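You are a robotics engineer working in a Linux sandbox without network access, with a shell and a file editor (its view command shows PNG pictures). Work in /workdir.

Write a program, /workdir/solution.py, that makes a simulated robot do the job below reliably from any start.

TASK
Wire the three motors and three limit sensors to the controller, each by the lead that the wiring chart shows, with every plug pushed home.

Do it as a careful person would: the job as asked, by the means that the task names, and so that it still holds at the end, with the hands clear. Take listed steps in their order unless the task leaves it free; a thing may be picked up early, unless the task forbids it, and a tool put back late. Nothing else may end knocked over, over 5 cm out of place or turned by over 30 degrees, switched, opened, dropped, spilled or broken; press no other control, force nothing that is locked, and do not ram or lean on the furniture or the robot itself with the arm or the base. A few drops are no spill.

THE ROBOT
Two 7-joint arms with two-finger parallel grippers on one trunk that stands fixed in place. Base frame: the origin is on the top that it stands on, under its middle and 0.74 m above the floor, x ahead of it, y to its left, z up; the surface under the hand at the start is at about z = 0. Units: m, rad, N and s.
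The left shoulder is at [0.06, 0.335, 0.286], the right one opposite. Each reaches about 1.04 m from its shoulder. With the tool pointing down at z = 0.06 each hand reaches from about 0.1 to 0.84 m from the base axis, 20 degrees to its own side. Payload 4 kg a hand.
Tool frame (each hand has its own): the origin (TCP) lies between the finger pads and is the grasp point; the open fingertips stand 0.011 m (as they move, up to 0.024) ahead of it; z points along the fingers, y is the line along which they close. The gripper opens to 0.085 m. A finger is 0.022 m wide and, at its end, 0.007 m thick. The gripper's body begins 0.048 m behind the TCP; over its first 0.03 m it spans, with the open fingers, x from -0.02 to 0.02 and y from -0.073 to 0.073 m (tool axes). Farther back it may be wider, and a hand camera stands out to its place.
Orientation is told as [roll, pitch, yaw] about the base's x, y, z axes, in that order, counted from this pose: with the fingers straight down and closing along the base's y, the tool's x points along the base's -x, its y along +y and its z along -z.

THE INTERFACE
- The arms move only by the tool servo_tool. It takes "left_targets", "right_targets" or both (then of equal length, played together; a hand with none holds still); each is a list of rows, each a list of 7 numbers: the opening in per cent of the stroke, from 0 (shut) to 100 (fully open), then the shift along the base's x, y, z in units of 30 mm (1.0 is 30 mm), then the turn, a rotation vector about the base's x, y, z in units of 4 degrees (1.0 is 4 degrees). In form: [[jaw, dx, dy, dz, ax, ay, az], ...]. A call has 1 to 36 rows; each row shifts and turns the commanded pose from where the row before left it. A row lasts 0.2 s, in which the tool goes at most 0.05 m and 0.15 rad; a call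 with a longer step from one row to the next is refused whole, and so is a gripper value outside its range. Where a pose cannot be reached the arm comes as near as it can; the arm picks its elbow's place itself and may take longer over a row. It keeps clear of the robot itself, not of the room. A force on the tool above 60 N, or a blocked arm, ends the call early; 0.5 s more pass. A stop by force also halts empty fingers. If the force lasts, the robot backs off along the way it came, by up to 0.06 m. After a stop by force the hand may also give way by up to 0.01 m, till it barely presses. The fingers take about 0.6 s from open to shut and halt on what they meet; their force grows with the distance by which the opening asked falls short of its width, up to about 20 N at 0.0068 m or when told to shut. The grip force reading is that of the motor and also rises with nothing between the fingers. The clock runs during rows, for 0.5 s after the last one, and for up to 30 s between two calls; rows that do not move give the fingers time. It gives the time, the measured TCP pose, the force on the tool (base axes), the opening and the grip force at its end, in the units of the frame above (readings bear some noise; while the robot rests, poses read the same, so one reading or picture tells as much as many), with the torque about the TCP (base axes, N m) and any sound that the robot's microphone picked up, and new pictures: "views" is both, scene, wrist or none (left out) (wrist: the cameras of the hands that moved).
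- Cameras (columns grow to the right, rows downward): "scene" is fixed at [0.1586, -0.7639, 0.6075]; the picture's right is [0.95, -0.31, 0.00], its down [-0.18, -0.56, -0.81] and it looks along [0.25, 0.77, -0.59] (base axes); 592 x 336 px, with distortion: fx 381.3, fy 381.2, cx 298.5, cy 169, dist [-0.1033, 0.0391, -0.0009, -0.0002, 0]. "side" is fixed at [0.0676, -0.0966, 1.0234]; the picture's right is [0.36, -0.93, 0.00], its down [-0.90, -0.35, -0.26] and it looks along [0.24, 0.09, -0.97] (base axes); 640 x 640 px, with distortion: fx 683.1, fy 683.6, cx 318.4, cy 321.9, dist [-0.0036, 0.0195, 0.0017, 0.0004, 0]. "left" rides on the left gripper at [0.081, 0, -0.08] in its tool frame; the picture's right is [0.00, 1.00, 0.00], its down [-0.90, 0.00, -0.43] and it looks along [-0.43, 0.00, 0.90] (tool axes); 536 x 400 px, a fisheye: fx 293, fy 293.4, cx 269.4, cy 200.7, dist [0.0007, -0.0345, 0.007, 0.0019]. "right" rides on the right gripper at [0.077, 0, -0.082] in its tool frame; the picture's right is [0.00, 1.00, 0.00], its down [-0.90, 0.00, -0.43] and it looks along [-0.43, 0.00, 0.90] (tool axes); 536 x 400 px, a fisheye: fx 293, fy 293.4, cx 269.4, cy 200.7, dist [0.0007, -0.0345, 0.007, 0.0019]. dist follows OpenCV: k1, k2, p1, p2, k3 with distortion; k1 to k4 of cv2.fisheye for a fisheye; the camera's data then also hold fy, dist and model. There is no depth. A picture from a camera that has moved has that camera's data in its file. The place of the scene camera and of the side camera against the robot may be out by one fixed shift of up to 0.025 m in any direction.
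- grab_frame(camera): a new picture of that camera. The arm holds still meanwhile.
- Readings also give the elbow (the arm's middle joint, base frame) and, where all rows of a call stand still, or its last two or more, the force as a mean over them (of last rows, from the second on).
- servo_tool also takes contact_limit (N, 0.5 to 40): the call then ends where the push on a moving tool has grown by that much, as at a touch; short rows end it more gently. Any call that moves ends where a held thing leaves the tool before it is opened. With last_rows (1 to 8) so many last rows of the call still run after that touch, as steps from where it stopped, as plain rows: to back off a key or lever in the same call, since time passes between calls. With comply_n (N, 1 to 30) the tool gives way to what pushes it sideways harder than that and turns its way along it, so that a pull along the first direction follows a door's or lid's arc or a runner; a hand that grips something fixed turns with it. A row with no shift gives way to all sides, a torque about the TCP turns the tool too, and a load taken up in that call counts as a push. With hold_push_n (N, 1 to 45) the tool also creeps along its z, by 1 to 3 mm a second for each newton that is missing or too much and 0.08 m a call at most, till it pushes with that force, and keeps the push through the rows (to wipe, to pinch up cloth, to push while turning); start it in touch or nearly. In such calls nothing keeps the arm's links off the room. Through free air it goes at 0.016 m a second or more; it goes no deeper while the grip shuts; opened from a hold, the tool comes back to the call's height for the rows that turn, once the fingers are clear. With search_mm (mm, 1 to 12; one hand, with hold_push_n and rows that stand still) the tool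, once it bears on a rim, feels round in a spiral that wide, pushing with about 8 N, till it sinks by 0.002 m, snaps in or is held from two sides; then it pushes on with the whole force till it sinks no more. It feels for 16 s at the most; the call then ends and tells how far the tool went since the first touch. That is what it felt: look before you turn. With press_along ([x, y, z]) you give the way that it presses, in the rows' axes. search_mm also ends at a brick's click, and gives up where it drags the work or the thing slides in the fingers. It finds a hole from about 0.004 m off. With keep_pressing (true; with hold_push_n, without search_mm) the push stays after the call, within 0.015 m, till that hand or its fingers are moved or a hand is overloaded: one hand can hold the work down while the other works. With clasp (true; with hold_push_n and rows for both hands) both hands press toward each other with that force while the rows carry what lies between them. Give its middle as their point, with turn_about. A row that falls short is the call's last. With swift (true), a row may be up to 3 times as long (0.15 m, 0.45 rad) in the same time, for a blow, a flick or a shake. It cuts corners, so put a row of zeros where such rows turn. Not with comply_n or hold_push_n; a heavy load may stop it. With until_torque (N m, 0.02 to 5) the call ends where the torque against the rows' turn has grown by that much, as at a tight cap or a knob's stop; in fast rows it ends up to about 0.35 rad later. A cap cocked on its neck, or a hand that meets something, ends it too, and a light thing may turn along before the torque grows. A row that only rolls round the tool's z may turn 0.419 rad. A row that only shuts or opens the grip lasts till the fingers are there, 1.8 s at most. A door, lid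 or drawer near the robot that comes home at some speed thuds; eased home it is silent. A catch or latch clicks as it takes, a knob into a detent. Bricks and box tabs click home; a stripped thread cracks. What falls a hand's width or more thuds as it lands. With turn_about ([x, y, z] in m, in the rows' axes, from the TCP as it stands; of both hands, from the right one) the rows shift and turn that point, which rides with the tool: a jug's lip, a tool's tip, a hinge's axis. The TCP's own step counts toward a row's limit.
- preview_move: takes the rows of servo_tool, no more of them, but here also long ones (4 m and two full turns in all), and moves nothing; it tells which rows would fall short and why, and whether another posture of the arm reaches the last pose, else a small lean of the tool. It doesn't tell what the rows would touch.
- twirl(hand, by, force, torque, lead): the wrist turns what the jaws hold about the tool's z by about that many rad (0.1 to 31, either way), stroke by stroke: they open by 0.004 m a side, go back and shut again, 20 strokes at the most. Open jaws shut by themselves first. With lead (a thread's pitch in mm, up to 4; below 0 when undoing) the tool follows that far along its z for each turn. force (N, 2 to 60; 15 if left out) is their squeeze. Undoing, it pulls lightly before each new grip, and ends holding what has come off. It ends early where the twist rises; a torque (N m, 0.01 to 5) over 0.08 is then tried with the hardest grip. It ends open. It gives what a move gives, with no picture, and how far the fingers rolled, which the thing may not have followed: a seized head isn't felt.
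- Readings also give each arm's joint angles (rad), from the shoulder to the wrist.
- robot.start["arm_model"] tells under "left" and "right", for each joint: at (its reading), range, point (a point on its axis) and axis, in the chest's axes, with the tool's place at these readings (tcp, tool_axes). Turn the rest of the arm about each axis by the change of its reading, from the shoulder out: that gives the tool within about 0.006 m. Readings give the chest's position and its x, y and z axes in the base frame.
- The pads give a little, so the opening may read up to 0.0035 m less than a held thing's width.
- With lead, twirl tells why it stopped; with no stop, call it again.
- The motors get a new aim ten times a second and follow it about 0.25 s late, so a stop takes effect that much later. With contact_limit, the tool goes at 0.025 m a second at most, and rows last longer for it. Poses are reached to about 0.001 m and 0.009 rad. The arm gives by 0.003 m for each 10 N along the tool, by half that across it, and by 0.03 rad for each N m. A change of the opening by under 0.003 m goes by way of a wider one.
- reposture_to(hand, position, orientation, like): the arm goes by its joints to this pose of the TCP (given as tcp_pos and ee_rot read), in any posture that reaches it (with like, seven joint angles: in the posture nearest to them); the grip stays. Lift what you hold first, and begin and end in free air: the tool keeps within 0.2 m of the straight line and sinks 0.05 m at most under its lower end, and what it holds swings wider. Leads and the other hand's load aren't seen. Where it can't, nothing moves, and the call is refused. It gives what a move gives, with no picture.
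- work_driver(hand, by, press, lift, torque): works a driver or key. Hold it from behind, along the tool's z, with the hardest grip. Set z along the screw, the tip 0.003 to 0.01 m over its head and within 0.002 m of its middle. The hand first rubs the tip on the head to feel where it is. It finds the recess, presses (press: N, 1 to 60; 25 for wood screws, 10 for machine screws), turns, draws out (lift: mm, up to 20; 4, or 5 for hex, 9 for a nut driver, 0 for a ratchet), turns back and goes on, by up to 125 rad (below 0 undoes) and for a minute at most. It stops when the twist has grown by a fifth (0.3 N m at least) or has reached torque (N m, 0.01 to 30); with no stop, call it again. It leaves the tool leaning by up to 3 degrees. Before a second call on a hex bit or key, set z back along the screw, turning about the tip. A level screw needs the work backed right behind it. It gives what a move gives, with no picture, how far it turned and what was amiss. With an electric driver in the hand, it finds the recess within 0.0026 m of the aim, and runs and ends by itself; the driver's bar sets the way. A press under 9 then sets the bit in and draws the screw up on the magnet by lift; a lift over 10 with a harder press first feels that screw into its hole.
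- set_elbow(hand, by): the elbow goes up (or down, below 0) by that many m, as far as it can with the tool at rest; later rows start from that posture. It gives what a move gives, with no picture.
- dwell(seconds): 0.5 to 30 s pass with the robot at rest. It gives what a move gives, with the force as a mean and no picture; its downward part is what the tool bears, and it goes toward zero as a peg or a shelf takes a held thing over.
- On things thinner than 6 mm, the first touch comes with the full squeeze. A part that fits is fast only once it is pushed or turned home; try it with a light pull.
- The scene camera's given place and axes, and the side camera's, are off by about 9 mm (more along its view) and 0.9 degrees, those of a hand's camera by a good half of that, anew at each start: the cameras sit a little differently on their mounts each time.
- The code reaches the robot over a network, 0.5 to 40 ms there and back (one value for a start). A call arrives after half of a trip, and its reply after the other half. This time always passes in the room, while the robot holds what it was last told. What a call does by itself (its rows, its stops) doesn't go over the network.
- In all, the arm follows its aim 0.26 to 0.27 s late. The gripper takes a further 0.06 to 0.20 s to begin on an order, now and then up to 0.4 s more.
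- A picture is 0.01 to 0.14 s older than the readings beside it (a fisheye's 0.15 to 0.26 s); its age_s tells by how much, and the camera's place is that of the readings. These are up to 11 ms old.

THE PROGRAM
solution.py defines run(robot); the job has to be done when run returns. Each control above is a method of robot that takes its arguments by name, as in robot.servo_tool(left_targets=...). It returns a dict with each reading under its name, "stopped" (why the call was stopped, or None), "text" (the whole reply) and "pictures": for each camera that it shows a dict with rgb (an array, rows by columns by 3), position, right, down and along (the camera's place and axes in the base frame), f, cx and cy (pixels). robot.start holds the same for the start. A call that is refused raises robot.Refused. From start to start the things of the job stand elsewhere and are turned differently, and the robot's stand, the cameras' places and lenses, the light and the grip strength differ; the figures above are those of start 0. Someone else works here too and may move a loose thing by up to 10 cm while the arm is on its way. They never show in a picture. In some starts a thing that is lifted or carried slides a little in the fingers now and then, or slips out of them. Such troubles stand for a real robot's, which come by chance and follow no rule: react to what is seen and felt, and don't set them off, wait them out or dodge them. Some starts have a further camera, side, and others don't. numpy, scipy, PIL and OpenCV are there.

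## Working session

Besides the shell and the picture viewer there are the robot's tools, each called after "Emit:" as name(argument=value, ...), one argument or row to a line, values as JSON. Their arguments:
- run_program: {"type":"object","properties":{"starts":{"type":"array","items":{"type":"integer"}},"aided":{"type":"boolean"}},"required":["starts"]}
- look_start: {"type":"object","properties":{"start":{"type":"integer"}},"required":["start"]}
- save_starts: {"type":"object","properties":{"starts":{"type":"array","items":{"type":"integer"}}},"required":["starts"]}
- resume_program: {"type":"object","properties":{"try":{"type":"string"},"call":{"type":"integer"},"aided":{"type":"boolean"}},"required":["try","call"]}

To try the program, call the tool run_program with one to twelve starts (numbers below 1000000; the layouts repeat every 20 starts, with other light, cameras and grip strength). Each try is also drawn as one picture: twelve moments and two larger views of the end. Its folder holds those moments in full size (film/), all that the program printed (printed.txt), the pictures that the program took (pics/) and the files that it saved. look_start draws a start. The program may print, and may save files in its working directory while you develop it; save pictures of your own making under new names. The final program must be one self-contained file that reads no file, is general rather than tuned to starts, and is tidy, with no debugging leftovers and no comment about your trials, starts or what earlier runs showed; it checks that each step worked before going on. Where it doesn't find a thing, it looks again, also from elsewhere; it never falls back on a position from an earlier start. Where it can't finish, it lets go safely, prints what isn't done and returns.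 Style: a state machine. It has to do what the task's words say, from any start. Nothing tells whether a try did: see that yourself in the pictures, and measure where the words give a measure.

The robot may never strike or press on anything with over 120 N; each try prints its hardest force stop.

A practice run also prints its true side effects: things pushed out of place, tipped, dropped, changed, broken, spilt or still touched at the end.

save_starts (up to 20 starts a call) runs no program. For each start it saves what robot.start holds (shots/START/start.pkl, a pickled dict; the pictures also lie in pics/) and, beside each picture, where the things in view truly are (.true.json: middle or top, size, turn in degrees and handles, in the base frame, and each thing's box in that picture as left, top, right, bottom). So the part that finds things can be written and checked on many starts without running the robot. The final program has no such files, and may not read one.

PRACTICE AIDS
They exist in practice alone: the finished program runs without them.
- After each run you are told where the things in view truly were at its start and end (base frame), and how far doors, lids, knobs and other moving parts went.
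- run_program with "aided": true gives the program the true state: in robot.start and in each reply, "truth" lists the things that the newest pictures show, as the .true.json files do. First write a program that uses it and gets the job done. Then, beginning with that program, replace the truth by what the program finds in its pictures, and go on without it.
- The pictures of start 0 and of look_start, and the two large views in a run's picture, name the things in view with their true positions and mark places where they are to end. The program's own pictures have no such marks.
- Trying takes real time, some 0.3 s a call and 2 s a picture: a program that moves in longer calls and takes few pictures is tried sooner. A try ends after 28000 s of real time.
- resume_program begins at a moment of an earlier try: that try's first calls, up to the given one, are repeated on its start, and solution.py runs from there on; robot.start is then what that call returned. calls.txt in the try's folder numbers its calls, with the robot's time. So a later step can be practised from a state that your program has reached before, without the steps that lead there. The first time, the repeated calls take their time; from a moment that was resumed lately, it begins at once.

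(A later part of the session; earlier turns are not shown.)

```bash
cd /workdir; cat src/80_job.py
```

```text
# ---------------------------------------------------------------- the state machine

class State(Enum):
    (FIND_DEVICES, CALIBRATE, READ_CHART, SURVEY, CHOOSE, RAKE, APPROACH, GRASP, PUT_DOWN, CARRY, INSERT,
     PUSH_HOME, RELEASE, PRESS_AGAIN, VERIFY, RECOVER, PARK, DONE) = range(18)


class Wiring:
    """Each state is a method of the same name, which returns the next state or raises a Hitch."""
    WITH_PLUG = (State.APPROACH, State.GRASP, State.PUT_DOWN, State.CARRY, State.INSERT, State.PUSH_HOME, State.RELEASE)
    MOST_HITCHES, MOST_PUSHES = 60, 2
    LEEWAY = 0.011          # the fingers open by so much to let go
    SHORT = 0.0009          # a plug that is seen to stand out farther is pushed again

    def __init__(self, robot):
        self.readings = dict(robot.start)
        self.left, self.right = (Hand(robot, name, self.readings) for name in HANDS)
        self.left.other, self.right.other = self.right, self.left
        self.hand = self.right                  # the one at work; the other one is parked
        self.first_views = [self.left.view(), self.right.view()]
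        between = (self.left.pose.p + self.right.pose.p) / 2
        self.set_room(0.45, between[1], max(self.left.pose.p[1], self.left.arm.shoulder[1]) + 0.08)      # till more is seen
        self.bench = self.plan = None
        self.grip = None                        # the held plug's pose in the tool frame
        self.gaps, self.doubts = {}, []         # by socket, as seen since something was last moved; sockets to look at
        self.unpressed = list(SOCKETS)          # their plugs still get a last push
        self.hitches, self.pushes = Counter(), Counter()

    def run(self, state):
        while state is not State.DONE:
            try:
                dbg("STATE", state.name)  #DEV
                state = getattr(self, state.name.lower())()
            except Exception as hitch:      # whatever the fault, the hands have to end safe
                if not isinstance(hitch, Hitch): print(_tb.format_exc())  #DEV
                print(f"{state.name}: {hitch}")
                state = self.after_hitch(state)
        undone = [f"{socket.name} ({'not seen to be home' if socket in self.room.filled else 'no plug'})"
                  for socket in SOCKETS if not self.is_home(socket)]
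        print(f"Not done: {', '.join(undone)}." if undone else "All twelve plugs are home.")

    def after_hitch(self, state):
        self.hitches[state] += 1
        if state is State.PARK:
            return State.DONE
        if self.bench is None:
            return state if self.hitches[state] < 3 else State.PARK
        if sum(self.hitches.values()) > self.MOST_HITCHES:
            return State.PARK
        if state in self.WITH_PLUG:
            self.bench.note_trouble(self.plug)
        if state is State.PUT_DOWN and self.plan.move.cost == np.inf:
            self.grip = None
        return State.SURVEY if state is State.RECOVER else State.RECOVER

    # ---- what the states share

    @property
    def plug(self):
        return self.plan.move.plug

    def is_home(self, socket):
        gap = self.gaps.get(socket)
        return gap is not None and gap < (self.SHORT if self.pushes[socket] < self.MOST_PUSHES else 2 * self.SHORT)

    def set_room(self, face, middle, edge):
        columns = [hand.arm.shoulder[:2] for hand in (self.left, self.right)]
        self.room = self.left.room = self.right.room = Room(face, middle, edge, columns)

    def use(self, hand):
        if hand is not self.hand:
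            self.hand.park()
            self.hand = hand
        return hand

    def look_from(self, *poses, opening=STROKE / 3):
        """A view from the first of these poses that a hand can reach, or None."""
        for hand, pose in product((self.hand, self.hand.other), poses):
            if hand.ways([pose], opening) and self.use(hand).go_to([pose], opening):
                return hand.look()
        return None

    def hitch(self, what):
        return Hitch(f"the {self.plug.colour} plug {what}")

    def hover(self, distance, or_other_hand=False):
        """Brings the hand above the plug in work."""
        grasp = self.plan.grasp
        if not self.use(self.plan.hand).go_to([backed(grasp.pose, distance)] + self.plan.poses[1:], grasp.opening):
            plan = or_other_hand and self.bench.plan_move(self.plan.move, self.bench.grasps.get(self.plug, []), [self.hand.other])
            if not plan:
                raise self.hitch("is out of reach")
            self.plan = plan
            self.hover(distance)

    def measure_grip(self, spread, doubt):
        """Finds the plug between the fingers. Tells whether it is still there."""
        sight, kind = Sight(self.hand.look(), self.room), self.plug.kind
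        if self.hand.width < 0.008:
            return False
        pose, score = fit_plug([sight], self.plug.colour, kind, self.hand.pose @ self.grip,
                               [spread, 0.0006, spread, 0, 30 * spread, 0.01], [doubt, 0.001, doubt, 1, 50 * doubt, 0.02])
        grip = self.hand.pose.inverse() @ pose
        dbg("grip", round(score, 2), self.hand.width, "change", six(self.grip.inverse() @ grip), "is", six(Pose(-FINGERTIP * EZ, TOOL_DOWN).inverse() @ grip), sights=[sight], plug=self.plug._replace(pose=pose))  #DEV
        if score > 0.35:
            self.grip = grip
        return score > 0.35

    def path_to(self, goal):
        """The hand's poses that take the held plug to above a goal."""
        path = carry_path(self.hand.pose @ self.grip, goal, self.plan.move.pivot, self.room.face)
        return [pose @ self.grip.inverse() for pose in path]

    def haul(self, poses):
        """Carries the plug; slowly, and stopping at a pull, where its lead may be caught."""
        guard = {"contact_limit": 4} if self.bench.may_snag(self.plug.colour) else {}
        self.hand.move(*poses, step=0.025, **guard)
        dbg("hauled", guard, self.hand.width, self.readings[self.hand.name + "_wrist_force"])  #DEV

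    def tip(self, share=1.0):
        """A pose on the held plug's metal tip, in the tool frame."""
        return self.grip @ Pose((BODY_LENGTH / 2 + share * self.plug.kind.tip_length) * EX, np.eye(3))

    def depth(self):
        """How far the held plug's tip is beyond the sockets' plane."""
        return (self.hand.row.inverse() @ self.hand.pose @ self.tip()).p[0]

    def inserted(self, depth, pitch=0.0):
        """The hand's pose with the plug's tip so deep in its socket (or before it, below 0)."""
        return self.hand.row @ Pose([depth, self.plan.move.socket.offset, -SOCKET_PLAY], turn(1, pitch)) @ self.tip().inverse()

    def find_refuge(self, rolls):
        """Makes a place near by the held plug's goal, at one of these rolls. Tells whether there is one."""
        hand = self.hand
        for place, roll in product(self.bench.refuges(self.plan.move, hand.pose @ self.grip), rolls):
            goal = Pose(place.p, place.R @ turn(0, roll))
            poses = [hand.pose, *self.path_to(goal), self.set_down(goal)]
            if np.isfinite(hand.strain(hand.q[None], poses, hand.width)[0]):
                self.plan = self.plan._replace(move=self.plan.move._replace(cost=np.inf, goal=goal, socket=None))
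                return True
        return False

    def set_down(self, goal):
        """The hand's pose with the plug just above a goal, and the fingers clear of the table."""
        pose = goal.shifted(0.002 * EZ) @ self.grip.inverse()
        return pose.shifted(max(0.003 - lowest_point(pose, self.plug.kind.width + self.LEEWAY), 0) * EZ)

    def let_go(self, distance=0.035):
        """Opens the fingers a little and backs away."""
        self.hand.glide(opening=min(self.hand.width + self.LEEWAY, STROKE), rest=4)
        self.grip = None
        self.hand.move(backed(self.hand.pose, distance))

    def rise(self):
        """Lifts the empty hand. It opens wide where there is room, since a twisted plug can stay wedged in it."""
        pose, wide = self.hand.pose, 0.06
        opening = wide if self.room.hand_gap(pose.p, pose.R, wide) > 0.003 else None
        self.hand.glide(backed(pose, max(0.11 - pose.p[2], 0)), opening=opening, step=0.015)

    def plan_push(self, socket, gap):
        """Plans to take hold of a plug in its socket. Tells whether a hand can."""
        self.room.filled.remove(socket)
        self.plan = self.bench.plan_push(socket, gap, (self.hand, self.hand.other))
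        if self.plan:
            self.gaps = {}
        else:
            self.room.filled.add(socket)
        return self.plan is not None

    def seat_gap(self, sight, socket):
        """How far the socket's plug stands out from home; None where it is not seen there."""
        home, colour = seat(self.hand.row, socket), self.bench.chart[socket.line]
        pose, score = fit_plug([sight], colour, socket.kind, home, [0.003, 0.0006, 0, 0, 0, 0.01], [0.02, 0.001, 1, 1, 1, 0.02])
        dbg("seat", socket.name, round(score, 2), six(home.inverse() @ pose), sights=[sight], plug=Plug(colour, socket.kind, pose))  #DEV
        return home.p[0] - pose.p[0] if score > 0.4 else None

    # ---- the states that get ready

    def find_devices(self):
        """Looks for the row of devices from where the hands start, and if need be from places between them."""
        rows = [find_row(view) for view in self.first_views]
        for aside in (0, 0.12, -0.12, 0.25, -0.25):
            if max(rows)[0] < 0.7:
                view = self.look_from(hand_pose([0.42, self.room.middle + aside, 0.34]), opening=STROKE)
                rows += [find_row(view)] if view else []
        score, face, middle = max(rows)
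        if score < 0.62:
            raise Hitch("the controller is not to be seen")
        end = middle + ROW_SPAN[1]
        edge = min(find_table_edge(self.first_views[0], (face, middle)) or end + 0.1, end + 0.14)
        dbg("row", score, face, middle, edge)  #DEV
        self.set_room(face, middle, edge)
        if self.left.pose.p[1] > edge - 0.11:
            self.left.move(self.left.pose.shifted(-0.08 * EY))      # away from the wall
        self.left.parked, self.right.parked = self.left.q, self.right.q
        self.hand = self.left if middle > 0.1 else self.right
        return State.CALIBRATE

    def calibrate(self):
        """Each hand looks at the sockets from three sides."""
        room = self.room
        for hand in [hand for hand in (self.hand.other, self.hand) if hand.row is None]:
            y, pictures = np.clip(0.3 * hand.arm.shoulder[1], room.middle - 0.22, room.middle + 0.05), []
            for back, turned in ((0.06, 35), (0.08, 22), (0.05, 15)):
                poses = [hand_pose([room.face - back, y - 0.04 * side, 0.08 + 0.02 * abs(side)], side * turned * DEG, 12 * DEG)
                         for side in (-1, 0, 1)]
                if hand.row is None and self.use(hand).go_to(poses, STROKE):
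                    pictures += [hand.look(pose).picture for pose in poses]
                    hand.row, hand.mount = calibrate(pictures, room) or (None, hand.mount)
            if hand.row is None:
                raise Hitch(f"the {hand.name} camera does not make out the sockets")
            dbg("calibrated", hand.name, six(hand.row), six(hand.mount))  #DEV
        self.set_room(*self.hand.row.p[:2], room.edge)
        return State.READ_CHART

    def read_chart(self):
        for back, aside, height, tilt in ((0.02, 0, 0.2, 30), (0, 0.02, 0.33, 10), (0.03, 0.02, 0.25, 35)):
            pose = hand_pose([self.room.face - back, self.room.middle + aside, height], 0, tilt * DEG)
            view = self.look_from(pose, opening=STROKE)
            chart = view and read_chart(view, self.room)
            if chart:
                print("The chart shows:", ", ".join(f"{s.name} {chart[s.line]}" for s in SOCKETS if not s.on_controller))
                self.bench = Bench(self.room, chart)
                return State.SURVEY
        raise Hitch("the chart cannot be read")

    # ---- the states that decide

    def survey(self):
        """Looks at the leads from above, and from elsewhere while some are missing."""
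        room, bench, table = self.room, self.bench, None
        sought = bench.wanted()
        if not sought:
            self.doubts = [socket for socket in SOCKETS if socket not in self.gaps]
            return State.PRESS_AGAIN if self.unpressed else State.VERIFY if self.doubts else State.PARK
        for back, aside, height, tilt in ((0.17, 0, 0.35, 0), (0.12, 0.17, 0.22, 0), (0.12, -0.17, 0.22, 0),
                                          (0.19, 0.15, 0.26, -22), (0.19, -0.15, 0.26, -22)):
            place = [room.face - back, room.middle + aside, height]
            view = sought and self.look_from(*[hand_pose(place, yaw * DEG, tilt * DEG) for yaw in (0, 15, -15)])
            if view:
                sight = Sight(view, room)
                table = table or Table(sight)
                table.add(sight, {colour: bench.kinds[colour] for colour in sought})
                bench.update(table)
                dbg("survey", [(c[0], round(arc_lengths(l.line)[-1], 2), sum(p is not None for p in l.plugs), "".join(o[0] for o in l.covers)) for c, l in bench.leads.items()], survey=sight, leads=bench.leads.values())  #DEV
                self.doubts = [socket for socket in SOCKETS if socket not in self.gaps
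                               and table.shows_plug(bench.chart[socket.line], seat(room.row, socket)) != (socket in room.filled)]
                if self.doubts:
                    return State.VERIFY
                sought = bench.missing()
        if table is None:
            raise Hitch("neither hand gets a view of the table")
        return State.CHOOSE

    def choose(self):
        self.plan = self.bench.next_plan((self.hand, self.hand.other))
        if self.plan is None:
            self.bench.note_impasse()
            self.gaps, self.doubts = {}, SOCKETS
            return State.VERIFY
        dbg("plan", self.plan.hand.name, round(self.plan.cost, 1), plan=self.plan)  #DEV
        return State.RAKE if isinstance(self.plan.move, Stroke) else State.APPROACH

    def press_again(self):
        """Once all is wired, each plug gets a last push: the other leads may have tugged at it."""
        socket = self.unpressed.pop()
        return State.APPROACH if socket in self.room.filled and self.plan_push(socket, 0) else State.SURVEY

    def verify(self):
        """Looks at the sockets in doubt from near by, and takes up a plug that is not quite home."""
        room = self.room
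        for socket, yaw in product(self.doubts, (0, 25, -25)):
            if self.is_home(socket) or (yaw and socket not in room.filled and self.gaps.get(socket) is None):
                continue
            group = SOCKETS[SOCKETS.index(socket) // 3 * 3:][:3]
            place = seat(room.row, socket if yaw else group[1]).p + [-0.02, 0, 0.1]
            view = self.look_from(hand_pose(place, yaw * DEG, 10 * DEG), opening=STROKE)
            for other in [other for other in group if view and not self.is_home(other)]:
                gap = self.seat_gap(Sight(view, room), other)
                if gap is not None or other is socket:
                    self.gaps[other] = self.gaps.get(other) if gap is None else gap
        for socket in self.doubts:
            if self.gaps.setdefault(socket, None) is None and socket in room.filled:
                print(f"{socket.name}: its plug has come out")
                room.filled.remove(socket)
        room.filled |= {socket for socket, gap in self.gaps.items() if gap is not None}
        for socket, gap in self.gaps.items():
            if gap is not None and gap >= self.SHORT and self.pushes[socket] < self.MOST_PUSHES:
                self.pushes[socket] += 1
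                if self.plan_push(socket, gap):
                    return State.APPROACH
        return State.SURVEY

    # ---- the states that handle a lead

    def rake(self):
        """Sets the shut fingers down behind a cable and draws it aside."""
        hand, (above, down, end, _) = self.use(self.plan.hand), self.plan.poses
        self.bench.shifts[self.plan.move.colour] += 1
        self.gaps = {}
        if not hand.go_to(self.plan.poses, 0):
            raise Hitch("the arm finds no way to the cable")
        hand.move(backed(down, 0.02), rest=2)
        hand.settle(backed(down, 0.02), 0.001)
        touched = hand.glide(down.shifted(-0.002 * EZ), step=0.0025, contact_limit=2.5)
        dbg("rake down", touched, six(down.inverse() @ hand.pose), lowest_point(hand.pose, 0), self.readings[hand.name + "_wrist_force"])  #DEV
        hand.glide(hand.pose.shifted(end.p - down.p), step=0.012, hold_push_n=2, press_along=[0, 0, -1])
        dbg("raked", six(end.inverse() @ hand.pose), self.readings[hand.name + "_wrist_force"])  #DEV
        hand.move(hand.pose.shifted(0.05 * EZ))
        return State.SURVEY

    def approach(self):
        """Looks at the plug from two heights, and fits the grasp to what is seen. It may lie propped on a cable."""
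        sights = []
        for distance, spread in ((FAR_HOVER, [0.004, 0.004, 0, 0, 0, 0.1]), (NEAR_HOVER, [0.003, 0.003, 0.002, 0.05, 0.06, 0.08])):
            self.hover(distance, or_other_hand=not sights)
            sights.append(Sight(self.hand.look(), self.room))
            pose, score = fit_plug(sights, self.plug.colour, self.plug.kind, self.plug.pose, spread)
            if score < 0.65:
                loose = fit_plug(sights, self.plug.colour, self.plug.kind, pose, [0.005, 0.005, 0.008, 0.2, 0.3, 0.15], rounds=12)
                dbg("loose", round(score, 2), round(loose[1], 2), six(loose[0]))  #DEV
                if loose[1] > score + 0.1 and loose[0].p[2] > 0.004:
                    pose, score = loose
            dbg("close", round(score, 2), six(self.plug.pose.inverse() @ pose), six(pose), sights=sights, plug=self.plug._replace(pose=pose))  #DEV
            if score < 0.42:
                raise self.hitch("is not where it was seen")
            move = self.plan.move._replace(plug=self.plug._replace(pose=pose))
            plan = self.bench.plan_move(move, grasps(move.plug, sights[0], self.room), [self.hand])
            if plan is None:
                self.bench.troubles.append(self.plug)
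                raise self.hitch("cannot be taken as it lies")
            self.plan = plan
        return State.GRASP

    def grasp(self):
        hand, grasp, kind, pose = self.hand, self.plan.grasp, self.plug.kind, laid(self.plug)
        self.gaps = {}
        self.hover(NEAR_HOVER)
        hand.settle(backed(grasp.pose, NEAR_HOVER), 0.0008)
        touched = hand.glide(grasp.pose, step=0.0028, rest=1, contact_limit=4)
        dbg("down", round(grasp.cost, 1), grasp.opening, six(pose.inverse() @ grasp.pose @ Pose(FINGERTIP * EZ, TOOL_DOWN)), "err", six(grasp.pose.inverse() @ hand.pose), "low", lowest_point(hand.pose, hand.width), bool(touched))  #DEV
        if touched and hand.pose.apply(FINGERTIP * EZ)[2] > pose.p[2] + kind.height / 2 - 0.002:
            raise self.hitch("has something in the fingers' way")
        hand.glide(opening=0, rest=3)
        local = hand.pose.inverse() @ pose
        self.grip = Pose(local.p * [1, 0, 1], turn(1, np.arctan2(-local.R[2, 0], local.R[0, 0])))
        dbg("shut", hand.width, self.readings[hand.name + "_wrist_force"], self.readings[hand.name + "_gripper_force"])  #DEV
        if not kind.height - 0.002 < hand.width < kind.width + 0.0022 or not self.measure_grip(0.0015, 0.001):
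            self.let_go()
            raise self.hitch("is not squarely in the fingers")
        if kind is BLADE and hand.width < (kind.width + kind.height) / 2 and not is_seated(self.plan.move):
            if not self.find_refuge(np.array([60, -60, 50, -50]) * DEG * (-1) ** self.bench.failures[self.plug.colour]):
                raise self.hitch("lies on its side and cannot be tipped over here")
            print(f"The {self.plug.colour} plug lies on its side, and is tipped over.")
            self.bench.failures[self.plug.colour] += 1
            return State.PUT_DOWN
        if self.plan.move.socket is None:
            return State.PUT_DOWN
        return State.PUSH_HOME if is_seated(self.plan.move) else State.CARRY

    def put_down(self):
        hand, goal = self.hand, self.plan.move.goal
        self.bench.shifts[self.plug.colour] += 1
        self.bench.laid.append(self.plug._replace(pose=goal))
        down = self.set_down(goal)
        self.haul(self.path_to(goal) + [down.shifted(0.015 * EZ)])
        hand.glide(down, step=0.003, contact_limit=3)
        self.let_go(0.018)
        self.rise()
        return State.SURVEY

    def carry(self):
        self.haul(self.path_to(self.inserted(-0.007) @ self.grip))
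        if not self.measure_grip(0.003, 0.002):
            raise self.hitch("has left the fingers")
        return State.INSERT

    def insert(self):
        """Presses the plug's tip into the opening, feeling for it. The push tips the hand forward a little."""
        hand, kind = self.hand, self.plug.kind
        for search in (4, 6, 8):
            home = self.inserted(kind.tip_length)
            if self.room.hand_gap(home.p, home.R, kind.width) < 0.001:
                break
            hand.move(self.inserted(-0.005, -1.5 * DEG))
            hand.settle(self.inserted(-0.004, -1.5 * DEG), 0.0007)
            aim = hand.pose  #DEV
            hand.glide(rest=5, hold_push_n=14, press_along=hand.row.R[:, 0].tolist(), search_mm=search)
            dbg("pressed", "snap" in self.readings["text"], "depth", round(self.depth() * 1000, 1), "moved", six(Pose(hand.pose.p - aim.p, hand.pose.R @ aim.R.T)), self.readings[hand.name + "_wrist_force"])  #DEV
            if not self.measure_grip(0.003, 0.003):
                break
            if self.depth() > 0.003:
                return State.PUSH_HOME
            hand.move(hand.pose.shifted(-(self.depth() + 0.008) * EX))
        raise self.hitch("does not go in")

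    def push_home(self):
        """Straightens the plug about its tip and pushes, rocking it a little so that it cannot jam, till it sinks no more."""
        hand, pivot, along = self.hand, self.tip(0.5), self.hand.row.R[:, 0].tolist()
        for _ in range(3):
            before = self.depth()
            poses = [Pose((hand.pose @ pivot).p, hand.row.R @ turn(1, pitch * DEG)) @ pivot.inverse()
                     for pitch in (0, 0, 0, 0, 1.5, 1.5, -3, -3, -3, 0)]
            dbg("straighten", round(self.depth() * 1000, 1), six(hand.pose.inverse() @ poses[0]))  #DEV
            hand.glide(poses[0], step=0.002, rest=1)
            dbg("straight", round(self.depth() * 1000, 1), self.readings[self.hand.name + "_wrist_force"])  #DEV
            hand.glide(*poses[1:], rest=2, hold_push_n=19, press_along=along)
            dbg("pushed", round(self.depth() * 1000, 1), six(self.hand.pose), self.readings[self.hand.name + "_wrist_force"])  #DEV
            hand.glide(rest=4, hold_push_n=1, press_along=along)
            dbg("eased", round(self.depth() * 1000, 1), six(self.hand.pose), self.readings[self.hand.name + "_wrist_force"])  #DEV
            if self.depth() < before + 0.0015:
                break
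        return State.RELEASE

    def release(self):
        socket = self.plan.move.socket
        self.let_go()
        self.room.filled.add(socket)
        gap = self.seat_gap(Sight(self.hand.look(), self.room), socket)
        if gap is None or gap >= self.SHORT:
            self.bench.failures[self.plug.colour] += 1
            self.doubts = [socket]
            return State.VERIFY
        print(f"{socket.name}: {self.plug.colour} plug in")
        return State.SURVEY

    # ---- the states that wind up

    def recover(self):
        """Gets the hand empty and up. A plug that is still held is laid down near by."""
        hand = self.hand
        if self.grip is not None and hand.width > 0.008:
            hand.glide(hand.pose.shifted(min(self.room.face - 0.035 - (hand.pose @ self.grip).p[0], 0) * EX))
            if self.find_refuge((0,)):
                return State.PUT_DOWN
        if hand.opening == 0:
            self.let_go()
        self.rise()
        return State.SURVEY

    def park(self):
        if self.hand.opening == 0:
            self.let_go()
        self.hand.park()
        return State.DONE


def run(robot):
    Wiring(robot).run(State.FIND_DEVICES)
```

```bash
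cd /workdir; cat src/30_plugs.py src/40_leads.py
```

```text
# ---------------------------------------------------------------- seeing plugs

def tint_strength(rgb, colour):
    """About 1 where white-balanced values have this colour, else 0."""
    hue, saturation = TINTS[colour]
    phases = (hue - np.array([0, 120, 240])) * DEG
    tint = rgb @ np.cos(phases) - 1.5 * abs(rgb @ np.sin(phases))
    return (tint / (0.7 * saturation * (rgb.max(-1) + 0.1))).clip(0, 1.2).astype(np.float32)


def read_chart(view, room):
    """The colours of the chart's six lines from the top down; None where they are not clear."""
    rows, up = 30, np.array([np.sin(CHART_LEAN), 0, np.cos(CHART_LEAN)])
    corner = np.array([room.face + CHART_FOOT, room.middle + 0.2, 0]) + (CHART_TOP_LINE + CHART_PITCH / 2) * up
    rgb = cv2.blur(view.sample(grid(corner, -0.002 * EY, -CHART_PITCH / rows * up, 200, 6 * rows)).astype(np.float32), (25, 1))
    hue, saturation, _ = cv2.split(cv2.cvtColor(rgb / (np.percentile(rgb, 85, axis=0) + 1).astype(np.float32), cv2.COLOR_RGB2HSV))
    tints = np.array([saturation * (1 - (wrap((hue - tint) * DEG) / (40 * DEG)) ** 2).clip(0) for tint, _ in TINTS.values()])
    tints = maximum_filter1d(tints, 7, axis=1).reshape(len(TINTS), 6, -1)
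    scores = np.concatenate([tints, [0.24 - tints.max(0)]])         # colour, line, place of reading
    orders = scores.argmax(0)
    complete = (np.sort(orders, axis=0) == np.arange(6)[:, None]).all(0)
    readings = Counter(map(tuple, orders[:, complete].T)).most_common(1)
    if not readings or readings[0][1] < max(40, 0.8 * complete.sum()):
        return None
    return [COLOURS[i] for i in readings[0][0]]


class Sight:
    """A view with its colours measured against the table's grey."""

    def __init__(self, view, room):
        self.view, self.room = view, room
        points = view.on_level(grid([20, 10], np.array([8, 0]), np.array([0, 8]), 62, 28), 0.0)
        on_table = (points[..., 0] < room.face - 0.01) & (points[..., 1] < room.edge)
        samples = view.rgb[10:234:8, 20:516:8][on_table if on_table.sum() > 100 else ...].reshape(-1, 3)
        self.rgb = (cv2.GaussianBlur(view.rgb.astype(np.float32), (0, 0), 0.6) / np.median(samples, axis=0)).astype(np.float32)
        self.maps = {"black": -np.log(self.rgb.max(-1) + 0.1) / 0.6, "white": np.log(self.rgb.min(-1) + 0.1) / 0.45}
        self.saturation = np.ptp(self.rgb, axis=-1) / (self.rgb.max(-1) + 0.1)

    def strength(self, colour):
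        """A map that rises by about 1 from the surroundings to a thing of this colour."""
        if colour not in self.maps:
            self.maps[colour] = tint_strength(self.rgb, colour)
        return self.maps[colour]

    def level(self, colour, points):
        """The colour's strength over a level grid of 2 mm, with the table at zero."""
        values = self.view.sample(points, self.strength(colour))
        if colour not in TINTS:
            bare = np.where(self.view.sample(points, self.saturation) < 0.12, values, np.median(values))
            values -= (cv2.medianBlur((bare * 40 + 128).clip(0, 255).astype(np.uint8), 41) - 128.0) / 40
            values *= 1.5
        return values * self.view.inside(self.view.project(points))

    def clutter(self, points, colours=COLOURS):
        """1 where leads lie on a level grid of 2 mm, else 0."""
        levels = np.max([self.level(colour, points) for colour in colours], axis=0)
        return ((levels > 0.45) & (points[..., 0] < self.room.face - 0.005)).astype(np.float32)

    def contrast(self, colour, outline, places, axes, reach):
        """How well the outline of a plug fits at each of many poses, from about 0 to 1."""
        points, normals, weights, on_boot = outline
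        reach = max(reach, 1.1 * norm(places[0] - self.view.pose.p) / self.view.focal[0])
        sides = np.vstack([points - reach * normals, points + reach * normals])
        world = places[:, None] + sides @ axes.swapaxes(1, 2)
        values = np.where(np.r_[on_boot, on_boot], self.view.sample(world, self.strength("black")),
                          self.view.sample(world, self.strength(colour)))
        return np.tanh(1.2 * (values[:, :len(points)] - values[:, len(points):])).clip(-0.3) @ weights


def plug_outline(kind, eye):
    """Points, outward normals, weights and boot marks on a plug's outline, seen from a place in its frame."""
    bevel = 0.001
    half = np.array([BODY_LENGTH, kind.width, kind.height]) / 2 - bevel
    found = []
    for along, shares in ((0, (-0.8, -0.4, 0, 0.4, 0.8)), (1, (-0.85, 0.85)), (2, (-0.5, 0.5))):
        i, j = (along + 1) % 3, (along + 2) % 3
        for a, b, share in product((-1, 1), (-1, 1), shares):
            point = np.zeros(3)
            point[[along, i, j]] = half[[along, i, j]] * [share, a, b]
            ray = unit(eye - point)
            if (a * ray[i] > 0) != (b * ray[j] > 0):
                normal = np.cross(np.eye(3)[along], ray)
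                length = norm(normal) * 2 * half[along] / len(shares)
                normal = unit(normal) * np.sign(a * normal[i] + b * normal[j])
                found.append((point + bevel * normal, normal, length, False))
    rear = -BODY_LENGTH / 2
    ray = unit(eye - rear * EX)
    side = unit(np.cross(EX, ray))
    facing, forward = np.cross(side, EX), np.cross(ray, side)
    hidden = max(ray[0] / max(ray @ facing, 0.1), 0) * kind.height / 2
    for share, sign in product((0.2, 0.5, 0.8), (-1, 1)):
        if share * BOOT_LENGTH > hidden:
            radius = np.interp(share, [0, 1], BOOT_WIDTHS) / 2
            found.append(((rear - share * BOOT_LENGTH) * EX + sign * radius * side, sign * side, 0.004, True))
    found.append(((rear - BOOT_LENGTH) * EX + kind.cable / 2 * facing, -forward, 0.01, True))
    found.append((rear * EX + (kind.height / 2 if hidden else BOOT_WIDTHS[0] / 2) * facing, forward, 0.012, True))
    points, normals, weights, on_boot = map(np.array, zip(*found))
    return points, normals, weights / weights.sum(), on_boot


def fit_plug(sights, colour, kind, guess, spread, doubt=None, rounds=9):
    """The pose near a guess at which a plug fits the sights best, and how well it does.

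    Spread gives the range of the search in the plug's x, y, z, roll, pitch and yaw; doubt, how far
    each may well be from the guess.
    """
    random, spread = np.random.default_rng(0), np.array(spread, float)
    doubt = np.maximum(10 * spread if doubt is None else doubt, 1e-6)

    def poses(offsets):
        return guess.p + offsets[:, :3] @ guess.R.T, guess.R @ from_rotvec(offsets[:, 3:])

    def scores(offsets, reach):
        places, axes = poses(offsets)
        return np.mean([sight.contrast(colour, plug_outline(kind, (sight.view.pose.p - places[0]) @ axes[0]),
                                       places, axes, reach) for sight in sights], axis=0)
    mean, scatter = np.zeros(6), np.diag(spread)
    for reach in np.geomspace(0.0025, 0.0005, rounds):
        offsets = mean + random.normal(size=(400, len(scatter))) @ scatter
        offsets[0] = mean
        best = offsets[np.argsort(0.01 * np.sum((offsets / doubt) ** 2, -1) - scores(offsets, reach))[:30]]
        scatter = np.linalg.qr(best - (mean + best.mean(0)) / 2, mode="r") * 1.15 / np.sqrt(len(best))
        mean = best.mean(0)
    places, axes = poses(mean[None])
    return Pose(places[0], axes[0]), scores(mean[None], 0.0012)[0]


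def find_plugs(sight, colour, kind, low, high):
    """Plugs of one colour that lie between two corners on the table: (score, pose), best first."""
    step, z = 0.002, kind.height / 2
    columns, rows = ((np.array(high) - low) / step + 1).astype(int)
    points = grid([*low, z], step * EX, step * EY, columns, rows)
    solid = cv2.erode(sight.level(colour, points), cv2.getStructuringElement(cv2.MORPH_ELLIPSE, (5, 5)))
    solid = cv2.GaussianBlur(solid.clip(0), (0, 0), 2)
    peaks = np.argwhere((solid == cv2.dilate(solid, np.ones((13, 13)))) & (solid > 0.1))
    shifts = grid([-0.009, -0.009, 0], 0.003 * EX, 0.003 * EY, 7, 7).reshape(-1, 3)
    found = []
    for row, column in sorted(peaks, key=lambda peak: -solid[tuple(peak)])[:7]:
        trials = []
        for axes in turn(2, np.arange(0, 360, 15) * DEG):
            places = points[row, column] + shifts
            outline = plug_outline(kind, (sight.view.pose.p - points[row, column]) @ axes)
            scores = sight.contrast(colour, outline, places, np.tile(axes, (len(places), 1, 1)), 0.0025)
            trials.append((scores.max(), Pose(places[scores.argmax()], axes)))
        guess = max(trials, key=lambda trial: trial[0])[1]
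        pose, score = fit_plug([sight], colour, kind, guess, [0.002, 0.002, 0, 0, 0, 0.1], rounds=5)
        found.append((score, pose))
    found.sort(key=lambda plug: -plug[0])
    return [(score, pose) for i, (score, pose) in enumerate(found)
            if all(norm(pose.p - other.p) > 0.013 for _, other in found[:i])]


# ---------------------------------------------------------------- tracing leads

Plug = namedtuple("Plug", "colour kind pose")
# A lead's line of points (x, y) runs from end to end, and starts at a socket if it is in one. Its
# plugs are the loose ones seen at the two ends; its covers, the colours of leads that lie on it.
Lead = namedtuple("Lead", "colour kind line plugs covers")


def heading(v):
    return np.arctan2(v[..., 1], v[..., 0])


def arc_lengths(line):
    return np.r_[0, np.cumsum(norm(np.diff(line, axis=0)))]


def resampled(line, count):
    arcs = arc_lengths(line)
    return np.transpose([np.interp(np.linspace(0, arcs[-1], count), arcs, values) for values in line.T])


def nearest(points, others):
    """The distance from each of the points to the nearest of the others."""
    return cKDTree(others).query(points)[0] if len(others) else np.full(np.shape(points)[:-1], np.inf)


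class Table:
    """The leads' colours on the table in front of the devices, gathered from one sight or more."""
    STEP, SHAPE = 0.002, (441, 225)

    def __init__(self, sight):
        self.room, self.overview = sight.room, sight
        self.low = np.array([self.room.face - 0.452, self.room.middle - 0.42])
        self.points = grid([*self.low, 0.005], self.STEP * EX, self.STEP * EY, *self.SHAPE[::-1])
        self.seen = np.zeros(self.SHAPE, bool)
        self.levels = {name: np.zeros(self.SHAPE) for name in (*COLOURS, "black")}
        self.plugs = {colour: [] for colour in COLOURS}
        cells = np.arange(self.seen.size).reshape(self.SHAPE)
        self.links = np.hstack([[a.ravel(), b.ravel()] for a, b in (
            (cells[1:], cells[:-1]), (cells[:, 1:], cells[:, :-1]),
            (cells[1:, 1:], cells[:-1, :-1]), (cells[1:, :-1], cells[:-1, 1:]))])

    def add(self, sight, kinds):
        """Takes in what is new in a sight, and its plugs of the given colours and kinds."""
        fresh = sight.view.inside(sight.view.project(self.points)) & ~self.seen
        self.seen |= fresh
        for name, level in self.levels.items():
            level[fresh] = sight.level(name, self.points)[fresh].clip(0, 1)
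        for colour, kind in kinds.items():
            self.plugs[colour] += find_plugs(sight, colour, kind, self.low, self.points[-1, -1, :2])

    def cells(self, points):
        columns, rows = np.rint((np.asarray(points)[..., :2] - self.low) / self.STEP).astype(int).T
        return np.ravel_multi_index((rows, columns), self.SHAPE, mode="clip")

    def trace(self, colour, start, goals):
        """Follows a cable from a point: its line, and which of the goals it ends at (or None)."""
        places, anything = self.points[..., :2].reshape(-1, 2), np.max(list(self.levels.values()), axis=0)
        toll = (1 + 3 * (1 - self.levels[colour] / 0.7).clip(0) + 12 * (1 - anything / 0.6).clip(0)).ravel()
        (a, b), first = self.links, self.cells(start)
        graph = csr_matrix((norm(places[a] - places[b]) * (toll[a] + toll[b]) / 2, (a, b)), (len(toll),) * 2)
        costs, before = dijkstra(graph, directed=False, indices=first, return_predecessors=True)
        before[first] = first
        lengths, hop = norm(places - places[before]), before
        for _ in range(9):
            lengths, hop = lengths + lengths[hop], hop[hop]
        gains = lengths - 0.25 * costs          # grows along the colour, and falls over the bare table
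        ends = [self.cells(goal) for goal in goals]
        found = next((i for i, end in enumerate(ends) if gains[end] > gains.max() - 0.06), None)
        path = [gains.argmax() if found is None else ends[found]]
        while path[-1] != first:
            path.append(before[path[-1]])
        return places[path[::-1] + path[:1]], found

    def lead(self, colour, kind, seats):
        """The lead of a colour, which has plugs in these seats; None where it is not seen."""
        view = self.overview.view
        boots = [view.on_level(view.project(seat.apply(-(BODY_LENGTH / 2 + BOOT_LENGTH) * EX)), 0.005) for seat in seats]
        if len(boots) == 2:
            return Lead(colour, kind, self.trace(colour, boots[0], boots[1:])[0], (None, None), set())
        seen = [(score, pose) for score, pose in sorted(self.plugs[colour], key=lambda plug: -plug[0])
                if score > 0.2 and all(norm(np.cross(seat.p - pose.p, unit(view.pose.p - pose.p))) > 0.018 for seat in seats)]
        for first in [(0, Pose(boots[0], np.eye(3)))] if boots else seen[:3]:
            others = [plug for plug in seen if norm(plug[1].p - first[1].p) > 0.03]
            line, found = self.trace(colour, first[1].p, [pose.p for _, pose in others])
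            length = arc_lengths(line)[-1]
            if boots or length > 0.2:
                ends = ((first, line), ((0, None) if found is None else others[found], line[::-1]))
                plugs = [Plug(colour, kind, self.outward(pose, points))
                         if score > (0.25 if length > 0.35 else 0.45) else None for (score, pose), points in ends]
                return Lead(colour, kind, line, plugs, set())
        return None

    @staticmethod
    def outward(pose, line):
        """A plug's pose with its tip away from the line that starts at it."""
        backward = (line[:13][-1] - line[0]) @ pose.R[:2, 0] > 0
        return Pose(pose.p, turn(2, np.pi * backward) @ pose.R)

    def leads(self, kinds, seats):
        """The leads that are seen, by colour. Where two cross, the colour of the lower one breaks off."""
        def hidden(lead, other):
            cells = self.cells(lead.line[nearest(lead.line, other.line) < 0.011])
            return (self.levels[other.colour] - self.levels[lead.colour]).ravel()[cells].max(initial=0)
        leads = list(filter(None, (self.lead(colour, kind, seats[colour]) for colour, kind in kinds.items())))
        for lead, other in permutations(leads, 2):
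            if hidden(lead, other) > np.clip(hidden(other, lead), 0.2, 0.6):
                lead.covers.add(other.colour)
        return {lead.colour: lead for lead in leads}

    def shows_plug(self, colour, seat):
        """Whether the overview has this colour on top of a seat."""
        top = seat.apply(grid([-0.012, -0.003, 0.007], 0.003 * EX, 0.002 * EY, 6, 4))
        return self.overview.view.sample(top, self.overview.strength(colour)).mean() > 0.45
```

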